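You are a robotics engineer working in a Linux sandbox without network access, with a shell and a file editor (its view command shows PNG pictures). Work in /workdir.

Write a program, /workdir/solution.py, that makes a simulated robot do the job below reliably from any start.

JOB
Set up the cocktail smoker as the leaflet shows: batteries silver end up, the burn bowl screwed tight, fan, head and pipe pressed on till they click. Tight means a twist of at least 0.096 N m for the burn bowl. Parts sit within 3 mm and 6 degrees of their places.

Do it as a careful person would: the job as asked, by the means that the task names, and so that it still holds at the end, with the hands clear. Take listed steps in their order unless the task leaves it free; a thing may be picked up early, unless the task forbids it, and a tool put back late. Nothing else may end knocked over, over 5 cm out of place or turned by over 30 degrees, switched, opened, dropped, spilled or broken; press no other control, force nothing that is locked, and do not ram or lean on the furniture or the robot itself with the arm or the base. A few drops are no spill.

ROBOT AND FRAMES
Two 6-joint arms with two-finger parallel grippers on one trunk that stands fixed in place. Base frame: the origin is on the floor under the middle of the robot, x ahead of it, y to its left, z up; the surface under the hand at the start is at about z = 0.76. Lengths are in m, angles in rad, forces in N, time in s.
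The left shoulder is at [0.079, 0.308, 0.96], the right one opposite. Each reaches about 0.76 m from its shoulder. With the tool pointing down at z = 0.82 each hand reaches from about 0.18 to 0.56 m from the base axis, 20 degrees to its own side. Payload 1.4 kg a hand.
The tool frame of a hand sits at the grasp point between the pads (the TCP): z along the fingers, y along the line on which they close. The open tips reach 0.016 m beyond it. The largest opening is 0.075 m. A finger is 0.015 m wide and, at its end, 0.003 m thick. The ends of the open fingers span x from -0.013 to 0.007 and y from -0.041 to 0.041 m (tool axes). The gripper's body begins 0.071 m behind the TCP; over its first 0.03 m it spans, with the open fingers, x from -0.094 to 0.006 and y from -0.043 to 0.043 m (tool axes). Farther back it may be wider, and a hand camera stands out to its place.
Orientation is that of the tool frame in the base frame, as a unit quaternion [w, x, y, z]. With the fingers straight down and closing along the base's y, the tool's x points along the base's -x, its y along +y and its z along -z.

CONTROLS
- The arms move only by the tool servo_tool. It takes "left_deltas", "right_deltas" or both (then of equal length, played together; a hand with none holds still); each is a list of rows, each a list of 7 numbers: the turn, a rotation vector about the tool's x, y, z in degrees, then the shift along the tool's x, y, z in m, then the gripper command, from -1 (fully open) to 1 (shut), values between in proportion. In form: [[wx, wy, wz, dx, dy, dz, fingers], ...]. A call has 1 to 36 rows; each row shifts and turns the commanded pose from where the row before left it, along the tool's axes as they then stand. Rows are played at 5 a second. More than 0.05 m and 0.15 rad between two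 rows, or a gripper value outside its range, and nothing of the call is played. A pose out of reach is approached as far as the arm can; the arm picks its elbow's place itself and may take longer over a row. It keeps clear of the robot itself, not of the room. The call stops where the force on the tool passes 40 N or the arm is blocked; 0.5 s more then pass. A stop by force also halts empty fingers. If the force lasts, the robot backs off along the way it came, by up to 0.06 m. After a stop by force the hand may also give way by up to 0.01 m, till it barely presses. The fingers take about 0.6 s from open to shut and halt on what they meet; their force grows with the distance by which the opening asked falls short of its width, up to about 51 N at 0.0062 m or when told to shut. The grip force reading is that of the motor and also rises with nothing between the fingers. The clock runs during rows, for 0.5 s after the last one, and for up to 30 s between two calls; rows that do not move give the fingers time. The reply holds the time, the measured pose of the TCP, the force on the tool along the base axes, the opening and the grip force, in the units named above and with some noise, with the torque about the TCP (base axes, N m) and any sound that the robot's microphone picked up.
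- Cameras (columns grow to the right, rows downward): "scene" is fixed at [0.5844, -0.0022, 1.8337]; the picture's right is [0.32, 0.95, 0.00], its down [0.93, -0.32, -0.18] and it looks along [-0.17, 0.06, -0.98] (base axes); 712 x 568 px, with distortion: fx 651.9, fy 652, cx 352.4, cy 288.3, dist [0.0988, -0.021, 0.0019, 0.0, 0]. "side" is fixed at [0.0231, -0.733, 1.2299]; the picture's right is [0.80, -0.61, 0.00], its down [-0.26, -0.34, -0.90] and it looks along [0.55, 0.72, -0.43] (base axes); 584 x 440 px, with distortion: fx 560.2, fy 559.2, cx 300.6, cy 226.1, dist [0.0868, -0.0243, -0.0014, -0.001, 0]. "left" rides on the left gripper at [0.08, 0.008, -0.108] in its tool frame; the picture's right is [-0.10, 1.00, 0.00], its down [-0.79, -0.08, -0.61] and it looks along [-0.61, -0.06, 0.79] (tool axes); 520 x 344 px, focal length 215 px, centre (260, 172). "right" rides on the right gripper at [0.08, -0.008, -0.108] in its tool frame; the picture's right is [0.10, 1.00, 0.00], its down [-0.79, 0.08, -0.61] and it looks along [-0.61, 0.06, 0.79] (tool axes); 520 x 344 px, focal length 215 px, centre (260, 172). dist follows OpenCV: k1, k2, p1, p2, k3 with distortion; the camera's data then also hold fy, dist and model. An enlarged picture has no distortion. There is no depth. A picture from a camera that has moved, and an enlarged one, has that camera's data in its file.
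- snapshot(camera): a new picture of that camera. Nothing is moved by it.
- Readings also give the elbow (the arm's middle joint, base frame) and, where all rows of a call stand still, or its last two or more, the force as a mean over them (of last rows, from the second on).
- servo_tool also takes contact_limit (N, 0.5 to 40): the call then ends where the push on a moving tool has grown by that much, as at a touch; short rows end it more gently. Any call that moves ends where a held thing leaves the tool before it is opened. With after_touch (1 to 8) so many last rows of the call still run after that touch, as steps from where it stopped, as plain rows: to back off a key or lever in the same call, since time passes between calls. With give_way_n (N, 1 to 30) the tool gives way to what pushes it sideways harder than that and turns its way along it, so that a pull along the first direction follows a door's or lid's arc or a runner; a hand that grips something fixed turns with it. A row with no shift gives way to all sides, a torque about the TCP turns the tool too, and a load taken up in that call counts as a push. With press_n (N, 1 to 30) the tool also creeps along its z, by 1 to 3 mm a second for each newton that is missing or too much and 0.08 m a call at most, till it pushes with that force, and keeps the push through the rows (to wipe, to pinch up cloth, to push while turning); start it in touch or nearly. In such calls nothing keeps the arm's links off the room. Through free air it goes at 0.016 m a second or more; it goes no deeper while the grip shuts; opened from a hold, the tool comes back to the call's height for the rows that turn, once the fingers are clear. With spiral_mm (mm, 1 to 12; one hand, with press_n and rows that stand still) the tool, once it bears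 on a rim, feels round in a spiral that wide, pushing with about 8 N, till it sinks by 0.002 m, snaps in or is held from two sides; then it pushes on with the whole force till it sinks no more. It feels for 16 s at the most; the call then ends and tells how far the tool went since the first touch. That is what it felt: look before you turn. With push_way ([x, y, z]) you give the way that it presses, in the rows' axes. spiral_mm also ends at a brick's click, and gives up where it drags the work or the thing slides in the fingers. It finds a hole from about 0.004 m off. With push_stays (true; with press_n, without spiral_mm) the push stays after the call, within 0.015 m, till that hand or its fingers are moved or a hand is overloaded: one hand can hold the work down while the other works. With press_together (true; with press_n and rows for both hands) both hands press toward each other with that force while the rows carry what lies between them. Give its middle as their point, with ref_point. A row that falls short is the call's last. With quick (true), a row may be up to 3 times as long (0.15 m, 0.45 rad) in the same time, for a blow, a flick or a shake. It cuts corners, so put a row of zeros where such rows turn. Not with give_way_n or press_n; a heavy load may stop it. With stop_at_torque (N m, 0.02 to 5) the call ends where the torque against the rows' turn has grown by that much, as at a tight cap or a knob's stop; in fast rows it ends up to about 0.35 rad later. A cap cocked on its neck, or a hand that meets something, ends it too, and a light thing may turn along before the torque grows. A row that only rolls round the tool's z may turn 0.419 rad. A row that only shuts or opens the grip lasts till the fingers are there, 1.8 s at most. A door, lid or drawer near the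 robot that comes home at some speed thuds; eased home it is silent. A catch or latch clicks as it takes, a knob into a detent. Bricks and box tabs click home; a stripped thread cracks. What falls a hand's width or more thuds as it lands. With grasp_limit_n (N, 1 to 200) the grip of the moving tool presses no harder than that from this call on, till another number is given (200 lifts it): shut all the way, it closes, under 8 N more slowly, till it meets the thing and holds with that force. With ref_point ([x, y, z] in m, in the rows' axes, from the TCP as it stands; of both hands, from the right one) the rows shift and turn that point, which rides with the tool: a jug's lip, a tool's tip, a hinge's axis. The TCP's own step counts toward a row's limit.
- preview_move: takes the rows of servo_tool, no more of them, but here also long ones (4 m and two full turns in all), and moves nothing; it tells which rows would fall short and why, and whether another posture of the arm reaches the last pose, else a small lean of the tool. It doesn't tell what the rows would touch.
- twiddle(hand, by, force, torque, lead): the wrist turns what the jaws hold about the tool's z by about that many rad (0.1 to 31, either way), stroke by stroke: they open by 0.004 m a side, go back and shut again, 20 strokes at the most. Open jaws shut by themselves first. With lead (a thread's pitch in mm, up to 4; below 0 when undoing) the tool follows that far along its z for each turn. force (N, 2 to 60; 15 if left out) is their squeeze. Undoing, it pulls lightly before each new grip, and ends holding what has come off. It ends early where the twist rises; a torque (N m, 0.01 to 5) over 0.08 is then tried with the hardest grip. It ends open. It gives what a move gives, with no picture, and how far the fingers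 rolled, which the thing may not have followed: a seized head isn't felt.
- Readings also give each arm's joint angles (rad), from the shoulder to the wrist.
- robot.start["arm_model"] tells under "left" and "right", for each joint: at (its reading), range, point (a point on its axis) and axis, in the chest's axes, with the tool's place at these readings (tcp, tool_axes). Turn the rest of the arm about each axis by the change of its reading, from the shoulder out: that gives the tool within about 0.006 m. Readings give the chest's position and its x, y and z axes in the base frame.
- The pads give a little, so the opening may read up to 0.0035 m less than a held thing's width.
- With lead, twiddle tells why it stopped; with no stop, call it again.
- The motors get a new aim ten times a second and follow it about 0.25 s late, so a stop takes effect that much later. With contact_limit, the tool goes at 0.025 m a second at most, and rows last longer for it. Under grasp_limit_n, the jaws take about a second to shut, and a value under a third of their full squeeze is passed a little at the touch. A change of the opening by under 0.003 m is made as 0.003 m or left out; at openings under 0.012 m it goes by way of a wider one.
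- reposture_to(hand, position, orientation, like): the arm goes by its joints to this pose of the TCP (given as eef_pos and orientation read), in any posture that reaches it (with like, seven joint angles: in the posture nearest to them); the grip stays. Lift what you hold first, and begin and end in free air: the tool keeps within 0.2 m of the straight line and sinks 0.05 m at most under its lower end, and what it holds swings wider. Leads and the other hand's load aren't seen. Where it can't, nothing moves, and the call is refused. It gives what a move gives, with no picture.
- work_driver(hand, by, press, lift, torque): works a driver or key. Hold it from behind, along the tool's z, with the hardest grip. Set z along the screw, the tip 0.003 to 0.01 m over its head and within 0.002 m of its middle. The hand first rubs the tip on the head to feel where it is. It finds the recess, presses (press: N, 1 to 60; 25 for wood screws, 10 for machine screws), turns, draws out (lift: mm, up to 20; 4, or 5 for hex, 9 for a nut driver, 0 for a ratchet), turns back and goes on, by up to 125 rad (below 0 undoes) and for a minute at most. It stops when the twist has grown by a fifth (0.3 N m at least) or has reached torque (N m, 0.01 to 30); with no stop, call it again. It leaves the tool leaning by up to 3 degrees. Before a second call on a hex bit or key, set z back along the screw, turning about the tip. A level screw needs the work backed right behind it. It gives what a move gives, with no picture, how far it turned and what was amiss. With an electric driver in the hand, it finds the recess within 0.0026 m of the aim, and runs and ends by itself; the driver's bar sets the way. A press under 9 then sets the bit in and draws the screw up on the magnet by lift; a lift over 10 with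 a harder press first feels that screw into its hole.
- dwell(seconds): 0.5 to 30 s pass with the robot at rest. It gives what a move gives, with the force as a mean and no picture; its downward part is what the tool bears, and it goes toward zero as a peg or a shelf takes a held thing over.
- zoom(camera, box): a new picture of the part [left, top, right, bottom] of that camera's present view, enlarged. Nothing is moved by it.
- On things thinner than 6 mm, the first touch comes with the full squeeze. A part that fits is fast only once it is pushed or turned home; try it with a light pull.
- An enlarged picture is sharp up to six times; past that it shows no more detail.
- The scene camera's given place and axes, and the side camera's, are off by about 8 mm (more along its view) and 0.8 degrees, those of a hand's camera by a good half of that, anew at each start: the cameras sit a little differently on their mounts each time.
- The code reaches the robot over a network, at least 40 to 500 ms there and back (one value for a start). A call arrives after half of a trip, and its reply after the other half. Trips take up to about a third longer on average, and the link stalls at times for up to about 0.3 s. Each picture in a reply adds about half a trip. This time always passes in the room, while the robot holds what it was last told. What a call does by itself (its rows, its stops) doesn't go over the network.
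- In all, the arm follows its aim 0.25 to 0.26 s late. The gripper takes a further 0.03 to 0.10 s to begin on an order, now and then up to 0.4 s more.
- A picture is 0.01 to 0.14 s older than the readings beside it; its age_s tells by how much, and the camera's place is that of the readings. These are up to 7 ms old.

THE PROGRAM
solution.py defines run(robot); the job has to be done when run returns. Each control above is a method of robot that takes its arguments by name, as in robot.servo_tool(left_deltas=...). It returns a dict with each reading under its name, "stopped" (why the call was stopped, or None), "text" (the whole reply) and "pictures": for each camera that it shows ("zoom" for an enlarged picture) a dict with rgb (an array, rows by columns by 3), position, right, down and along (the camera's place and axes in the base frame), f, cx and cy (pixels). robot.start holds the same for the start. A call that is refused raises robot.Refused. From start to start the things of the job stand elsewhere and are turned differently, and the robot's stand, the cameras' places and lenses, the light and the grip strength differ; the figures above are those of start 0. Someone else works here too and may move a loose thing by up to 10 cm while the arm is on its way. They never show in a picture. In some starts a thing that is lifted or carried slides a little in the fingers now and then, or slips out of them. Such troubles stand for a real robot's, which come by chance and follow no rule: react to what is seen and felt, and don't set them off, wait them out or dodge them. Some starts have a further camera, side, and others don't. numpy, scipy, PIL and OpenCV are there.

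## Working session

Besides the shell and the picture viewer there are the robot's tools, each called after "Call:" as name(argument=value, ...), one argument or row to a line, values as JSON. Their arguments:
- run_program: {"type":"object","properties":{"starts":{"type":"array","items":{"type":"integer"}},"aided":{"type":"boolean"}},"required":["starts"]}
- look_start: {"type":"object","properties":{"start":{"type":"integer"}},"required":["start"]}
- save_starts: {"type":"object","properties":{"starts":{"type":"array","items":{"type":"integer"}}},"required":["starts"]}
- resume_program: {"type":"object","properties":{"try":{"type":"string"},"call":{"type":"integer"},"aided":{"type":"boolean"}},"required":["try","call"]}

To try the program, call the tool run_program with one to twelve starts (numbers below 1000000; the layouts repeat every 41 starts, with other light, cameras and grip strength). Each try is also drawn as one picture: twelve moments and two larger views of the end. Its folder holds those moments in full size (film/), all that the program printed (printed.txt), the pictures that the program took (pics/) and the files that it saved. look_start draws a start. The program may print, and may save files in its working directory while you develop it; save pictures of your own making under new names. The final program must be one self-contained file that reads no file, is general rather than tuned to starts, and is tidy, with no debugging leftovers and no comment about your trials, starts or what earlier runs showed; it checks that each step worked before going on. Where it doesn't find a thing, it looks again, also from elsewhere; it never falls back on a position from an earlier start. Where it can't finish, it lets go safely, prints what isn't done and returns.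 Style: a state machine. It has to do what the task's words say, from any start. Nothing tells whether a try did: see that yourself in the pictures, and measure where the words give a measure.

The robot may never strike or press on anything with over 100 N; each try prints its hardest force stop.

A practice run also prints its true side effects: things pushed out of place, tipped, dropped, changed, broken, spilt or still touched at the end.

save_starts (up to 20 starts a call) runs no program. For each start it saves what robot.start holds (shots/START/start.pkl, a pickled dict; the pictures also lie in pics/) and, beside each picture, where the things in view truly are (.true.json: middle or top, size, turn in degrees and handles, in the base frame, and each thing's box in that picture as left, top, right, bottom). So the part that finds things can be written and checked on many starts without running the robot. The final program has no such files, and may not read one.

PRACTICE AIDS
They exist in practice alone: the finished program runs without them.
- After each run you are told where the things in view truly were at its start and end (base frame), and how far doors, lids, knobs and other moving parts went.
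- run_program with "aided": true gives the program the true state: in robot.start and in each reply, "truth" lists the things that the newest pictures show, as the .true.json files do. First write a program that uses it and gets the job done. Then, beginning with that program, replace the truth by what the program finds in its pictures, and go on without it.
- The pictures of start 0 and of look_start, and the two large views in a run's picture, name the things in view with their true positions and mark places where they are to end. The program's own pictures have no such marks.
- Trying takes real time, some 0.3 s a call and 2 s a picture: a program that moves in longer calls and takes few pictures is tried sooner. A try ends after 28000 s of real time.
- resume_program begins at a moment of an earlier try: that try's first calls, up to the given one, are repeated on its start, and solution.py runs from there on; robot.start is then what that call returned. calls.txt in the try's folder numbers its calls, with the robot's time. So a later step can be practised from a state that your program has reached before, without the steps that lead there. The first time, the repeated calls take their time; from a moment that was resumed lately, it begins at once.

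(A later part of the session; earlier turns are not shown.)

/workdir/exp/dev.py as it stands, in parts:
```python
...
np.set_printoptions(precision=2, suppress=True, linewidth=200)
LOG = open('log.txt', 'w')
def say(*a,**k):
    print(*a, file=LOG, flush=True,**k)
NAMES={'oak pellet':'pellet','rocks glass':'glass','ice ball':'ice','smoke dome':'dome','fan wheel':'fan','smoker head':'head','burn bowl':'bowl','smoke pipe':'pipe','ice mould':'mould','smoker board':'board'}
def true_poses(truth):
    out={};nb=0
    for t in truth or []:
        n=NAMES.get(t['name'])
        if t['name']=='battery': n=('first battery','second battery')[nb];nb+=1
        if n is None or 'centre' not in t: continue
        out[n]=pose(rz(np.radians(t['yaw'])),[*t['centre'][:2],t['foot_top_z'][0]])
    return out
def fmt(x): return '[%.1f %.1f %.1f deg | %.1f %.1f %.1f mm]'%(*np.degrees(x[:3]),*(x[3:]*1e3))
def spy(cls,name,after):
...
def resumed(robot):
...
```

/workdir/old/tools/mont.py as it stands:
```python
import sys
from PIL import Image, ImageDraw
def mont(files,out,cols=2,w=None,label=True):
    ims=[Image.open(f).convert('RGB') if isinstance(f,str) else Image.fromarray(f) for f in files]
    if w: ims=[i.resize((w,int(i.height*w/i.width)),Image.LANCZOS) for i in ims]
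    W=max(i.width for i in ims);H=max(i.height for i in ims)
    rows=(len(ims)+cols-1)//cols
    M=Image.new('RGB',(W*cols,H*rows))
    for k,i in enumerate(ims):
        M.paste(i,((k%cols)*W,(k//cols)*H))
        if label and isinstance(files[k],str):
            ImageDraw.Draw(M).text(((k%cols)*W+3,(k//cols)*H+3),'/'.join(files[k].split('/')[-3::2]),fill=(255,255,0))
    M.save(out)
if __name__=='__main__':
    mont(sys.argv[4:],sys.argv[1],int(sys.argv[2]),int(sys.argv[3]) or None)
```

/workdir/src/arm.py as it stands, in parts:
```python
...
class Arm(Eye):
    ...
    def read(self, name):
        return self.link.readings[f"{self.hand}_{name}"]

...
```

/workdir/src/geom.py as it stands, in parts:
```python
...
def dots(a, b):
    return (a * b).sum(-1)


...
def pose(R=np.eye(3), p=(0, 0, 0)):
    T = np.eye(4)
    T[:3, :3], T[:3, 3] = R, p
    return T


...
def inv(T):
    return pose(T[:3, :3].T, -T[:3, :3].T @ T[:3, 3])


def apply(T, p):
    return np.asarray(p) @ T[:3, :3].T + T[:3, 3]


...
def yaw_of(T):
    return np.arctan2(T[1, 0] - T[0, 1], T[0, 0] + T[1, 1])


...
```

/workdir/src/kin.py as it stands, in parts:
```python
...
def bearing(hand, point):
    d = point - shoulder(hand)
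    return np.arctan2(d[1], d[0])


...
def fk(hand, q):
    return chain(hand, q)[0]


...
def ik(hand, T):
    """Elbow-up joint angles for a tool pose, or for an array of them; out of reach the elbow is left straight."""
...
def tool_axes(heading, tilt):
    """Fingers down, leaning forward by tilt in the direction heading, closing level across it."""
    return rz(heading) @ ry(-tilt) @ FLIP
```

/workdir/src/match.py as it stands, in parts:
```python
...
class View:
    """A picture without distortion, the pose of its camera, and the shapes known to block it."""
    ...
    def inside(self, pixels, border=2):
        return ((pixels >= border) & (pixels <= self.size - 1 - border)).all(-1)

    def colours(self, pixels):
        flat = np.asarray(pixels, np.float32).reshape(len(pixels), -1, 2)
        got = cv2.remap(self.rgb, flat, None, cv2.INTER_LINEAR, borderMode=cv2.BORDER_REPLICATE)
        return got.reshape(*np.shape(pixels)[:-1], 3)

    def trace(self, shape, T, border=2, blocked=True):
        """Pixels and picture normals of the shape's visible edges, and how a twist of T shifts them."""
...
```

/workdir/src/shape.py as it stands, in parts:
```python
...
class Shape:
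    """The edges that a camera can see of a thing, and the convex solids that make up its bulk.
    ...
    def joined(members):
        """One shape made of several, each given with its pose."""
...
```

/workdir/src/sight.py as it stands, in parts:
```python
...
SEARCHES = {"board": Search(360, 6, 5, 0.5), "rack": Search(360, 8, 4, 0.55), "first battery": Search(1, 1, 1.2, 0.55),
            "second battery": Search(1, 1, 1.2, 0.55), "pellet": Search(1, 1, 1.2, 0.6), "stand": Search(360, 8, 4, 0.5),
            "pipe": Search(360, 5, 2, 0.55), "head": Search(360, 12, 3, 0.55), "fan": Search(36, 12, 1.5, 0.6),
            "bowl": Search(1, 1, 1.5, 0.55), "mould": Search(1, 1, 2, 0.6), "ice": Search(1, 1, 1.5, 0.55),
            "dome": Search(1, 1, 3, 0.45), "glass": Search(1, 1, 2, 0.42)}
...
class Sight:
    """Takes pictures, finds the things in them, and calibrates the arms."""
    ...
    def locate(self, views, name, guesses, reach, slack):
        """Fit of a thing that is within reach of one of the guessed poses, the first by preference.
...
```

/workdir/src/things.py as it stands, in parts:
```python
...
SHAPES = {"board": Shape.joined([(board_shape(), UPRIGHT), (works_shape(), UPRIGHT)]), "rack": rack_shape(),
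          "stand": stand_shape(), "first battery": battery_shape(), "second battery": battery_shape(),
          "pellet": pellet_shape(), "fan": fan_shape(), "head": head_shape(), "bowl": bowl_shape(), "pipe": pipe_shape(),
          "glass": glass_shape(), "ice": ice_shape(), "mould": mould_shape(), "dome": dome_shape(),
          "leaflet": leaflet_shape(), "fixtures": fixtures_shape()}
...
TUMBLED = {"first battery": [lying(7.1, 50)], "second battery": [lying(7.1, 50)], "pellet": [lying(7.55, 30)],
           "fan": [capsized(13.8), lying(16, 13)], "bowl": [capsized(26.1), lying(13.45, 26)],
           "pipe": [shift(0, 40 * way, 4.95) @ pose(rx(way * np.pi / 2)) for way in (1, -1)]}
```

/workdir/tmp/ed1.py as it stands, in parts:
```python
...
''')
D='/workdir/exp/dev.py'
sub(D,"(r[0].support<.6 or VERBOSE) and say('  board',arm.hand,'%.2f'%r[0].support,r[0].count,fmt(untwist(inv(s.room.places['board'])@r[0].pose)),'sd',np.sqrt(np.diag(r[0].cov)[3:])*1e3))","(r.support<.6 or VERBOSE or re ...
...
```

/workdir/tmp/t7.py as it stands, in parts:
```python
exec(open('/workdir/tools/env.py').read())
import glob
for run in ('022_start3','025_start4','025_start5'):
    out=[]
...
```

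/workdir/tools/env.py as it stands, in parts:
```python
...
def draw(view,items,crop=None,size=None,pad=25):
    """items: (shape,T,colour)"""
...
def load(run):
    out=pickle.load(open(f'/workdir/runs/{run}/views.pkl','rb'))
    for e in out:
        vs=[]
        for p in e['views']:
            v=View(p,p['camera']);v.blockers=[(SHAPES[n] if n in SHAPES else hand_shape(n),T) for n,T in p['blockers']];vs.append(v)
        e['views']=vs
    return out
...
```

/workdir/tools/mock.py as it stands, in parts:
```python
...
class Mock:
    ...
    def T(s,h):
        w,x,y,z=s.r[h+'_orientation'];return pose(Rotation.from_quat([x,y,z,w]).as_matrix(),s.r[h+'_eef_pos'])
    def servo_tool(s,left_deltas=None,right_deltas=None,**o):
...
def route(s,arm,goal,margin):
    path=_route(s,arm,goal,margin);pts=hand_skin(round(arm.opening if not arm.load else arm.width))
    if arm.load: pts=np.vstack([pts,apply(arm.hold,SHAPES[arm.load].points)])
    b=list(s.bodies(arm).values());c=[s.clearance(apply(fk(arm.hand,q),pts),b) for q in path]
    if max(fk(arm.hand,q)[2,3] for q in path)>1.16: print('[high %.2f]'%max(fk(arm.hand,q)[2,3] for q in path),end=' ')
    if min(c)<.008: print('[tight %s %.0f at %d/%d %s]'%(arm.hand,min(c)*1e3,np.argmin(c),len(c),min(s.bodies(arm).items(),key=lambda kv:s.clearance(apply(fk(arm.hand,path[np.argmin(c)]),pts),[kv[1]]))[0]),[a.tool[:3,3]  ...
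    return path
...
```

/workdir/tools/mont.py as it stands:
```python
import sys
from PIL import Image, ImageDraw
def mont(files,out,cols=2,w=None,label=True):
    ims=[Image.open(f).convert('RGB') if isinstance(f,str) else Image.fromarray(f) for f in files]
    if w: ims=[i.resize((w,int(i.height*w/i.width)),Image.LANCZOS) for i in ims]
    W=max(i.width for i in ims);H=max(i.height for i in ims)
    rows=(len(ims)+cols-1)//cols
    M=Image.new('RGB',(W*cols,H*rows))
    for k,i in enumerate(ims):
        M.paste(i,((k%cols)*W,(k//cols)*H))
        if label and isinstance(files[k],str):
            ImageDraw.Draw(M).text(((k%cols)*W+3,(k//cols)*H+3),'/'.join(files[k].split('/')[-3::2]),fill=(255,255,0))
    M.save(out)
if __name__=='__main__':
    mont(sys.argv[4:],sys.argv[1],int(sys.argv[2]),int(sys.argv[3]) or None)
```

View /workdir/tmp/a.png

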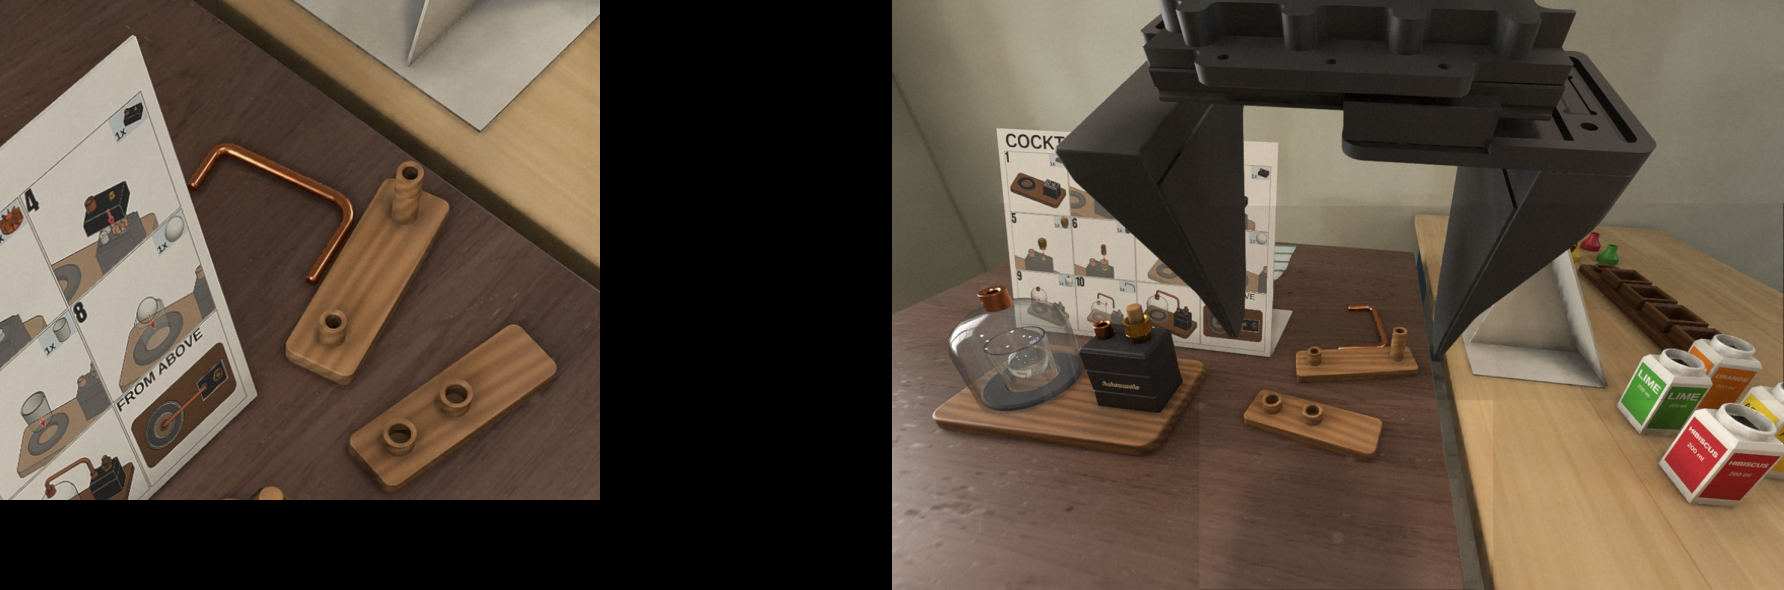

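```bash
cd /workdir && cat > tmp/ld.py <<'EOF'
exec(open('/workdir/tools/env.py').read())
import base64,zlib
exec(open('/workdir/exp/dev.py').read().replace("open('log.txt', 'w')","open('/dev/null','w')").replace("def say(*a,**k):\n    print(*a, file=LOG, flush=True,**k)","def say(*a,**k): print(*a,**k)").replace("def true_poses","def true_poses_"))
class Rb0:
    Refused=KeyError
def job_at(run,call):
    global RESUME
    RESUME=base64.b64encode(zlib.compress(open(f'/workdir/runs/{run}/ck_{call}.pkl','rb').read()))
    return resumed(Rb0())[0]
def put(j,a,T):
    T=fk(a.hand,ik(a.hand,T)-a.offsets)
    x,y,z,w=Rotation.from_matrix(T[:3,:3]).as_quat();j.link.readings[a.hand+'_orientation']=[w,x,y,z];j.link.readings[a.hand+'_eef_pos']=T[:3,3]
EOF
cat > tmp/t8.py <<'EOF'
exec(open('/workdir/tmp/ld.py').read())
j=job_at('026_start7',652);a=j.arms['left']
spot=np.array([.18,.44,1.08]);T=pose(tool_axes(bearing('left',spot),.3),spot)
path=j.room.route(a,ik('left',T),.04)
print('offsets',a.offsets);print((path-a.offsets)[::6]);print(path[-1]-a.offsets)
j=job_at('026_start6',597)
es=[e for e in load('026_start6') if e['tag'].startswith('overview')]
v=es[1]['views'][0]
j.places.pop('pipe',None)
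ims=[]
for rest in TUMBLED['pipe']:
    sh=Shape.joined([(SHAPES['pipe'],rest)])
    f=j.sight.spot(v,sh,SEARCHES['pipe'],[])
    ims.append(draw(v,[(sh,f.pose,(0,255,0))],[0],700))
    print(f.pose.round(3))
mont(ims,'tmp/a.png',2)
EOF
python tmp/t8.py
```

```text
offsets [ 0.04  0.01 -0.02 -0.07 -0.03 -0.04]
[[ 0.25  0.63  1.16  0.99  1.6   0.04]
 [ 0.25  0.66  0.97  1.16  1.6   0.04]
 [ 0.01  0.45  1.12  1.25  1.6   0.04]
 [-0.22  0.24  1.27  1.33  1.6   0.04]
 [-0.46  0.03  1.43  1.42  1.6   0.04]
 [-0.7  -0.18  1.58  1.5   1.6   0.04]
 [-0.9  -0.36  1.71  1.57  1.6   0.04]]
[-0.9  -0.36  1.71  1.57  1.6   0.04]
  spot Search(span=360, step=5, grain=2, least=0.55) 0.58 104 [ 752.98 -317.55  760.24] 11
[[ 0.98 -0.18 -0.    0.75]
 [ 0.18  0.98  0.   -0.32]
 [ 0.   -0.    1.    0.76]
 [ 0.    0.    0.    1.  ]]
  spot Search(span=360, step=5, grain=2, least=0.55) 0.55 133 [ 746.36 -319.08  759.98] -170
[[-0.98  0.17  0.    0.75]
 [-0.17 -0.98 -0.   -0.32]
 [ 0.   -0.    1.    0.76]
 [ 0.    0.    0.    1.  ]]
```

View /workdir/tmp/a.png

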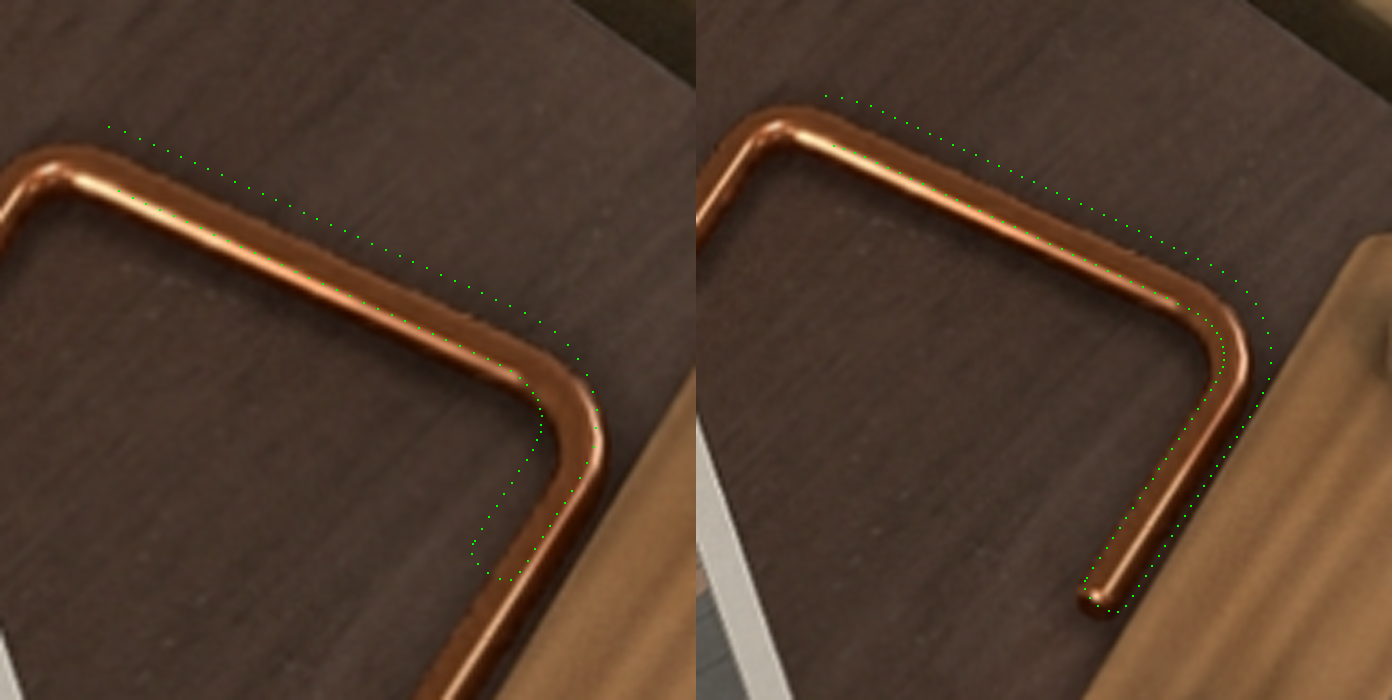

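```bash
cd /workdir && cat > tmp/t8.py <<'EOF'
exec(open('/workdir/tmp/ld.py').read())
j=job_at('026_start6',597)
es=[e for e in load('026_start6') if e['tag'].startswith('overview')]
v=es[1]['views'][0]
j.places.pop('pipe',None)
ims=[]
_ref=refine
def refine(views,shape,T,*a,**k):
    f=_ref(views,shape,T,*a,**k)
    print(T[:3,3]*1e3,'%.1f'%np.degrees(yaw_of(T)),'->',f.pose[:3,3]*1e3,'%.1f %.2f'%(np.degrees(yaw_of(f.pose)),f.support),f.count)
    ims.append(draw(v,[(shape,T,(0,255,0)),(shape,f.pose,(255,0,255))],[0],450))
    return f
sh=Shape.joined([(SHAPES['pipe'],TUMBLED['pipe'][1])])
f=j.sight.spot(v,sh,SEARCHES['pipe'],[])
print({n:T[:3,3].round(3) for n,T in j.places.items()})
mont(ims,'tmp/a.png',4)
EOF
python tmp/t8.py
```

```text
[ 746.82 -316.3   760.  ] -170.0 -> [ 746.36 -319.08  759.98] -170.1 0.55 133
[ 746.81 -316.29  760.  ] -155.0 -> [ 748.46 -311.48  759.74] -157.7 0.40 118
[ 744.77 -310.58  760.  ] -160.0 -> [ 745.19 -312.16  760.14] -158.1 0.39 116
[ 746.82 -316.3   760.  ] 175.0 -> [ 746.17 -314.06  759.92] -176.9 0.39 136
[ 734.14 -315.77  760.  ] -170.0 -> [ 733.61 -315.72  760.06] -169.2 0.49 107
[ 720.68 -298.88  760.  ] 100.0 -> [ 719.14 -295.25  759.84] 99.1 0.46 117
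[ 755.14 -307.95  760.  ] -170.0 -> [ 751.37 -311.42  760.2 ] -171.5 0.45 127
[ 751.71 -388.85  760.  ] 5.0 -> [ 753.49 -389.65  759.67] 3.6 0.32 164
  spot Search(span=360, step=5, grain=2, least=0.55) 0.55 133 [ 746.36 -319.08  759.98] -170
{'board': array([0.54, 0.03, 0.76]), 'leaflet': array([0.54, 0.03, 0.76]), 'rack': array([ 0.53, -0.27,  0.76]), 'stand': array([ 0.65, -0.32,  0.76]), 'mould': array([0.45, 0.28, 0.76]), 'first battery': array([ 0.55, -0.03,  0.8 ]), 'second battery': array([ 0.53, -0.03,  0.8 ]), 'fan': array([ 0.54, -0.06,  0.84]), 'head': array([ 0.54, -0.05,  0.83]), 'bowl': array([ 0.54, -0.07,  0.86]), 'pellet': array([ 0.54, -0.07,  0.88]), 'glass': array([0.55, 0.1 , 0.78]), 'ice': array([0.55, 0.1 , 0.79]), 'dome': array([0.55, 0.1 , 0.78])}
```

View /workdir/tmp/a.png

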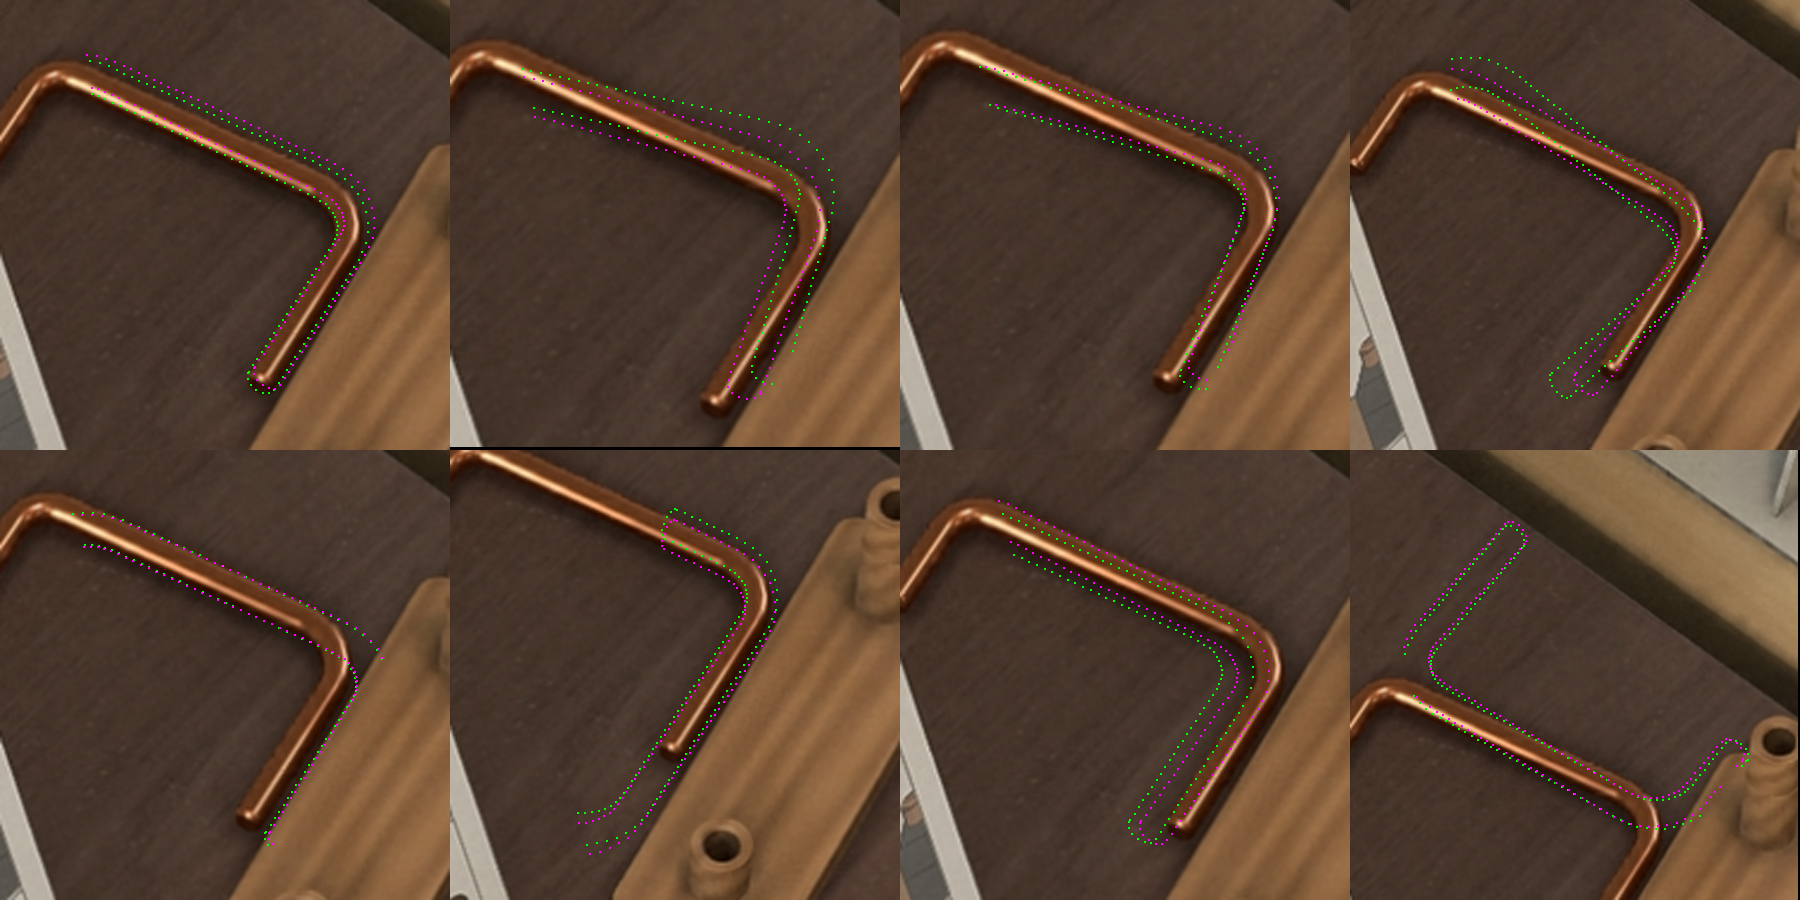

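```bash
cd /workdir && cat > tmp/t9.py <<'EOF'
exec(open('/workdir/tools/env.py').read())
G=0;GAIN=1
def edges_near(self, trace, reach):
        steps = np.arange(-reach - 3, reach + 4)
        along = np.c_[-trace.normals[:, 1], trace.normals[:, 0]]
        line = trace.pixels[:, None] + steps[:, None] * trace.normals[:, None]
        colour = np.mean([self.colours(line + k * along[:, None]) for k in (-2, -1, 0, 1, 2)], 0)
        if G: colour=(colour+25)*(100/(colour.mean(2,keepdims=True)+25))**G-25
        slope = ndimage.gaussian_filter1d(colour, 1.0, 1, order=1)
        contrast = GAIN*slope / (ndimage.gaussian_filter1d(colour, 2.0, 1) + 25)
        size, weight = np.linalg.norm(slope, axis=2), np.linalg.norm(contrast, axis=2)
        weight = weight ** 2 / (weight ** 2 + 0.04 ** 2) * (0.5 + 0.5 * weight / (weight + 0.15))
        weight *= np.where(dots(contrast, trace.tints[:, None]) > 0, 0.15, 1.0)
        a, b, c = size[:, 2:-4], size[:, 3:-3], size[:, 4:-2]
        weight = np.where((b > a) & (b >= c) & self.inside(line[:, 3:-3]), weight[:, 3:-3], 0)
        offset = steps[3:-3] + np.clip(0.5 * (a - c) / np.minimum(a - 2 * b + c, -1e-6), -0.5, 0.5)
        best = np.argsort(-weight, 1)[:, :4]
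        return np.take_along_axis(offset, best, 1), np.take_along_axis(weight, best, 1)
View.edges_near=edges_near
class R: pass
E=[(run,e) for run in ('022_start3','025_start5','026_start6','026_start7','026_start8') for e in load(run) if e['tag'].startswith('pipe')]
print(' '*8,*['%-9s'%(e['tag'][5:8]+run[-1]) for run,e in E])
for G,GAIN in ((0,1),(.6,1.3),(.8,1.6),(1,2)):
    out=[]
    for run,e in E:
        n,T=e['fits'][0]
        f=Sight.locate(None,e['views'],n,[T],0.006,2)
        out.append('%.2f(%3.1f)'%(f.support,min(9.9,np.linalg.norm(apply(T,[0,0,.07])-apply(f.pose,[0,0,.07]))*1e3)))
    print('%.1f %.1f '%(G,GAIN),*out)
EOF
python tmp/t9.py > tmp/o.txt; python - <<'EOF'
L=[l.split() for l in open('/workdir/tmp/o.txt')]
L=[L[0]]+[l[2:] for l in L[1:]]
for r in zip(*L): print(*r)
EOF
```

```text
app3 0.73(3.1) 0.74(8.2) 0.77(9.9) 0.75(9.6)
app3 0.76(0.6) 0.72(6.3) 0.72(7.3) 0.73(7.0)
han3 0.74(0.5) 0.72(1.0) 0.67(1.4) 0.65(1.5)
han3 0.71(0.1) 0.71(0.9) 0.69(0.9) 0.66(1.0)
ali3 0.74(2.5) 0.69(2.4) 0.66(2.2) 0.63(1.9)
ali3 0.68(0.1) 0.65(0.1) 0.62(0.2) 0.59(0.4)
app3 0.49(3.0) 0.54(4.8) 0.62(3.7) 0.71(2.7)
app3 0.56(8.7) 0.68(7.5) 0.68(4.1) 0.60(1.4)
app3 0.67(3.3) 0.63(4.7) 0.68(4.2) 0.63(0.5)
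app3 0.56(0.3) 0.66(0.6) 0.64(0.4) 0.59(0.4)
han3 0.59(1.8) 0.61(2.6) 0.65(6.6) 0.67(4.0)
han3 0.65(2.0) 0.61(0.1) 0.65(0.7) 0.65(0.9)
ali3 0.73(1.1) 0.69(0.1) 0.64(0.9) 0.60(0.9)
ali3 0.73(0.4) 0.70(0.3) 0.63(0.4) 0.59(2.8)
che3 0.71(0.2) 0.69(0.4) 0.67(2.5) 0.66(2.7)
app5 0.64(2.8) 0.60(2.9) 0.62(3.6) 0.63(3.0)
app5 0.60(3.9) 0.63(0.1) 0.61(3.1) 0.69(7.6)
han5 0.95(0.6) 0.95(2.2) 0.93(3.7) 0.92(4.9)
han5 0.85(0.3) 0.85(0.2) 0.85(0.4) 0.83(0.4)
ali5 0.71(0.0) 0.69(0.2) 0.66(0.4) 0.63(0.5)
ali5 0.65(0.0) 0.65(0.2) 0.63(0.3) 0.59(0.4)
ali5 0.69(0.0) 0.67(0.2) 0.65(0.4) 0.63(0.6)
che5 0.74(0.3) 0.73(0.3) 0.71(0.7) 0.69(1.0)
app6 0.79(2.1) 0.80(4.0) 0.79(7.3) 0.79(6.8)
app6 0.85(0.8) 0.87(2.8) 0.88(5.1) 0.86(6.2)
app6 0.25(0.4) 0.21(3.6) 0.19(2.9) 0.19(2.8)
app6 0.34(0.7) 0.30(0.7) 0.28(1.0) 0.22(7.5)
app6 0.33(0.5) 0.28(0.6) 0.25(0.5) 0.26(3.9)
app7 0.79(1.8) 0.83(2.9) 0.79(6.0) 0.76(9.3)
app7 0.85(1.5) 0.88(1.6) 0.82(4.8) 0.82(6.3)
han7 0.85(0.2) 0.83(0.4) 0.74(0.7) 0.63(1.3)
han7 0.88(0.4) 0.87(2.1) 0.79(3.7) 0.75(7.4)
ali7 0.64(0.0) 0.63(0.2) 0.62(0.3) 0.60(0.1)
ali7 0.66(0.2) 0.65(0.2) 0.67(0.3) 0.62(0.3)
ali7 0.67(0.1) 0.65(0.4) 0.66(0.4) 0.63(0.5)
che7 0.78(0.0) 0.76(0.2) 0.73(0.3) 0.68(0.4)
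app8 0.65(2.2) 0.63(4.3) 0.63(5.5) 0.71(6.9)
app8 0.74(0.2) 0.74(1.7) 0.72(2.3) 0.72(4.9)
han8 0.96(0.2) 0.86(1.4) 0.86(4.9) 0.86(6.7)
han8 0.78(0.1) 0.81(3.8) 0.82(3.7) 0.81(3.7)
ali8 0.69(0.1) 0.65(0.1) 0.62(0.2) 0.61(0.3)
ali8 0.68(0.0) 0.65(1.7) 0.62(0.4) 0.60(0.4)
ali8 0.68(1.5) 0.64(0.2) 0.63(0.5) 0.61(0.7)
ali8 0.66(0.0) 0.64(1.9) 0.62(1.9) 0.60(1.9)
che8 0.75(0.0) 0.72(0.1) 0.68(0.3) 0.64(0.4)
```

```bash
cd /workdir && ls runs/022_start3/*.pkl | tr '\n' ' '; cat > tmp/t8.py <<'EOF'
exec(open('/workdir/tmp/ld.py').read())
from multiprocessing import Pool
def say(*a,**k): pass
j=job_at('026_start6',597)
es=[e for e in load('026_start6') if e['tag'].startswith('overview')]
j.places.pop('pipe',None)
import copy
def work(a):
    k,G,gain=a
    v=copy.copy(es[k]['views'][0]);v.maps={}
    L=np.log(v.rgb+25);L=gain*(L-G*L.mean(2,keepdims=True)-(1-G)*np.log(110))
    v.rgb=np.float32(110*np.exp(L)-25)
    bl=v.blockers;j.room.bodies=lambda but=None:dict(enumerate(bl))
    out=[]
    for sh_ in ([],[np.array([.745,-.315]),np.array([.72,-.297]),np.array([.73,-.315]),np.array([.76,-.315])]):
      for rest in TUMBLED['pipe']:
        f=j.sight.spot(v,Shape.joined([(SHAPES['pipe'],rest)]),SEARCHES['pipe'],sh_)
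        out.append('%.2f/%d (%.0f %.0f %.0f)'%(f.support,f.count,*f.pose[:2,3]*1e3,np.degrees(yaw_of(f.pose))))
    return '%s %s %s'%(es[k]['tag'],a,' | '.join(out))
print(os.cpu_count())
with Pool(4) as p:
    for r in p.imap(work,[(k,*g) for k in (1,3,8) for g in ((0,1),(.8,1.6),(1,2))]): print(r)
EOF
OMP_NUM_THREADS=1 python tmp/t8.py
```

```text
runs/022_start3/ck_0.pkl runs/022_start3/ck_116.pkl runs/022_start3/ck_122.pkl runs/022_start3/ck_131.pkl runs/022_start3/ck_141.pkl runs/022_start3/ck_175.pkl runs/022_start3/ck_181.pkl runs/022_start3/ck_190.pkl runs/022_start3/ck_199.pkl runs/022_start3/ck_236.pkl runs/022_start3/ck_244.pkl runs/022_start3/ck_253.pkl runs/022_start3/ck_263.pkl runs/022_start3/ck_314.pkl runs/022_start3/ck_322.pkl runs/022_start3/ck_331.pkl runs/022_start3/ck_340.pkl runs/022_start3/ck_425.pkl runs/022_start3/ck_434.pkl runs/022_start3/ck_445.pkl runs/022_start3/ck_472.pkl runs/022_start3/ck_477.pkl runs/022_start3/ck_486.pkl runs/022_start3/ck_496.pkl runs/022_start3/ck_525.pkl runs/022_start3/ck_534.pkl runs/022_start3/ck_543.pkl runs/022_start3/ck_581.pkl runs/022_start3/ck_590.pkl runs/022_start3/ck_600.pkl runs/022_start3/ck_63.pkl runs/022_start3/ck_650.pkl runs/022_start3/ck_659.pkl runs/022_start3/ck_670.pkl runs/022_start3/ck_684.pkl runs/022_start3/ck_703.pkl runs/022_start3/ck_709.pkl runs/022_start3/ck_714.pkl runs/022_start3/ck_72.pkl runs/022_start3/ck_724.pkl runs/022_start3/ck_734.pkl runs/022_start3/ck_745.pkl runs/022_start3/ck_766.pkl runs/022_start3/ck_774.pkl runs/022_start3/ck_783.pkl runs/022_start3/views.pkl 2
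overview scene (1, 0, 1) 0.58/104 (753 -318 11) | 0.55/133 (746 -319 -170) | 0.34/152 (746 -390 -176) | 0.43/70 (749 -294 -90)
overview scene (1, 0.8, 1.6) 0.87/106 (747 -314 10) | 0.87/129 (747 -315 -169) | 0.41/140 (769 -387 -170) | 0.41/136 (771 -387 11)
overview scene (1, 1, 2) 0.90/106 (746 -313 10) | 0.91/128 (747 -314 -169) | 0.41/153 (745 -391 -170) | 0.41/136 (771 -386 10)
overview right (3, 0, 1) 0.54/152 (734 -313 10) | 0.62/139 (732 -314 -170) | 0.53/171 (492 -55 -92) | 0.49/172 (497 83 88)
overview right (3, 0.8, 1.6) 0.65/154 (739 -312 10) | 0.79/142 (740 -312 -170) | 0.41/148 (758 -385 -170) | 0.40/156 (761 -385 10)
overview right (3, 1, 2) 0.74/154 (738 -311 10) | 0.89/142 (740 -312 -170) | 0.45/149 (760 -385 -169) | 0.46/172 (754 -285 -80)
overview left (8, 0, 1) 0.80/46 (727 -287 9) | 0.87/46 (726 -287 -171) | 0.73/55 (735 -360 -167) | 0.64/78 (732 -359 10)
overview left (8, 0.8, 1.6) 0.71/62 (729 -288 9) | 0.74/71 (728 -287 -169) | 0.66/82 (702 -269 -79) | 0.57/111 (733 -361 179)
overview left (8, 1, 2) 0.71/62 (729 -288 9) | 0.76/72 (729 -286 -168) | 0.69/46 (695 -273 -79) | 0.53/65 (733 -361 12)
```

```bash
cd /workdir && cat > tmp/t9.py <<'EOF'
exec(open('/workdir/tools/env.py').read())
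import copy
def matte(v):
    v=copy.copy(v);v.maps={};L=np.log(v.rgb+25);v.rgb=np.float32(110*np.exp(2*(L-L.mean(2,keepdims=True)))-25);return v
ims=[]
for run in ('022_start3','025_start4','025_start5','026_start7','026_start8'):
  print(run,[l.split('|')[1].split('mm')[0] for l in open(f'runs/{run}/log.txt').read().split('== hand_over',1)[1].splitlines() if 'locate' in l][:2])
  for e in load(run):
    if e['tag'] in('pipe approach','pipe hand_over'):
        n,T=e['fits'][0];out=[];v=e['views'][0];fs=[]
        for vs in ([v],[matte(v)],[v,matte(v)]):
            f=Sight.locate(None,vs,n,[T],0.006,1 if 'app' in e['tag'] else 3);fs.append(f)
            out.append('%.2f %s'%(f.support,((apply(inv(T)@f.pose,[0,0,.078])-[0,0,.078])*1e3).round(1)))
        print('  ',e['tag'][5:8],*out,sep=' | ')
        if 'app' in e['tag']: ims.append(np.ascontiguousarray(draw(matte(v),[(SHAPES[n],fs[0].pose,(0,255,0)),(SHAPES[n],fs[1].pose,(0,0,255))],[0],440)[::-1,::-1]))
mont(ims[:12],'tmp/a.png',4)
EOF
python tmp/t9.py
```

```text
022_start3 [' 3.4 -0.3 -6.2 ', ' 1.8 3.1 -0.9 ']
   | app | 0.73 [-1.5 -1.7 -1.4] | 0.67 [-4.1 -6.1 -5.6] | 0.67 [-3.3 -5.5 -4.9]
   | app | 0.76 [-0.3 -0.4 -0.3] | 0.69 [-2.8 -5.7 -5.1] | 0.69 [-2.4 -4.8 -4.4]
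   | han | 0.74 [-0.7  0.  -0.1] | 0.60 [-1.2  0.8 -1.4] | 0.66 [-1.   0.5 -0.9]
   | han | 0.71 [ 0.5  0.6 -0.7] | 0.63 [ 0.4  0.6 -1. ] | 0.66 [ 0.4  0.5 -0.8]
   | app | 0.49 [ 0.4  0.7 -3. ] | 0.68 [ 1.3  2.  -0.8] | 0.59 [ 1.5  1.6 -1. ]
   | app | 0.56 [ 6.7  4.7 -0.5] | 0.58 [-0.8 -0.3 -1.2] | 0.54 [ 5.6  4.  -1.5]
   | app | 0.66 [2.5 2.  0. ] | 0.64 [4.8 3.8 0.4] | 0.63 [3.5 2.7 0.2]
   | app | 0.56 [0.2 0.2 0. ] | 0.58 [ 0.3  0.  -0.2] | 0.55 [ 0.1 -0.  -0.1]
   | han | 0.60 [ 0.6  1.1 -1.5] | 0.65 [ 0.   4.8 -2.8] | 0.60 [-0.8  2.8  0. ]
   | han | 0.65 [-0.2  1.9  0.2] | 0.66 [0.5 0.8 0.5] | 0.60 [-0.3  1.3  0.1]
025_start4 [' 4.3 3.9 1.4 ', ' -1.1 0.9 0.7 ']
   | app | 0.85 [ 0.3 -1.7 -4. ] | 0.82 [ 0.2 -2.1 -5.3] | 0.83 [ 0.4 -2.3 -5.6]
   | app | 0.91 [ 0.8 -0.8 -1.8] | 0.80 [ 0.3 -1.3 -3.2] | 0.84 [ 0.7 -0.9 -2.3]
   | han | 0.73 [-0.2 -0.1  0.2] | 0.87 [-0.   0.1  0.5] | 0.79 [-0.1  0.1  0.4]
   | han | 0.75 [0. 0. 0.] | 0.84 [-0.9  1.2 -0.9] | 0.79 [-0.7  0.8 -0.6]
025_start5 [' -2.7 8.9 -4.2 ', ' 2.8 1.7 -3.2 ']
   | app | 0.65 [ 1.1 -0.1 -0.7] | 0.63 [ 3.9  0.  -4. ] | 0.58 [ 2.3  0.2 -3.5]
   | app | 0.60 [ 2.7  0.  -3.2] | 0.67 [ 4.9 -1.  -5.6] | 0.59 [ 2.2 -0.  -3.8]
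   | han | 0.95 [ 0.2  0.5 -0.5] | 0.93 [ 4.   4.2 -4.6] | 0.92 [ 1.   1.5 -1.6]
   | han | 0.85 [-0.1  0.2 -0.2] | 0.81 [-0.3  0.3 -0.1] | 0.82 [-0.2  0.2 -0.2]
026_start7 [' 10.0 3.8 2.1 ', ' 1.6 1.4 -2.1 ']
   | app | 0.79 [-1.4 -0.9 -0.9] | 0.72 [-5.3 -5.1 -6.3] | 0.70 [-5.  -3.7 -4.4]
   | app | 0.84 [-0.5 -0.8 -0.8] | 0.77 [-7.6 -4.8 -5.6] | 0.77 [-1.2 -2.2 -2.4]
   | han | 0.85 [-0.1  0.1 -0.1] | 0.63 [-1.7  0.5 -0.4] | 0.71 [-0.7  0.3 -0.3]
   | han | 0.88 [ 0.2  0.2 -0.2] | 0.73 [ 5.5  3.4 -4.4] | 0.77 [ 2.5  1.7 -2.2]
026_start8 [' -4.6 5.0 -0.3 ', ' 0.6 0.5 -1.3 ']
   | app | 0.65 [ 0.6 -0.1 -0.1] | 0.68 [ 6.5 -1.9 -3.6] | 0.65 [ 6.  -1.5 -2.9]
   | app | 0.75 [0.3 0.  0. ] | 0.69 [ 3.2 -0.7 -3.9] | 0.68 [ 2.  -0.3 -0.9]
   | han | 0.96 [-0.2  0.1 -0.1] | 0.86 [ 3.4  3.2 -4.4] | 0.88 [ 0.9  1.1 -1.4]
   | han | 0.78 [-0.2 -0.1  0.1] | 0.80 [ 2.6  1.6 -2.2] | 0.79 [ 2.7  1.6 -2.2]
```

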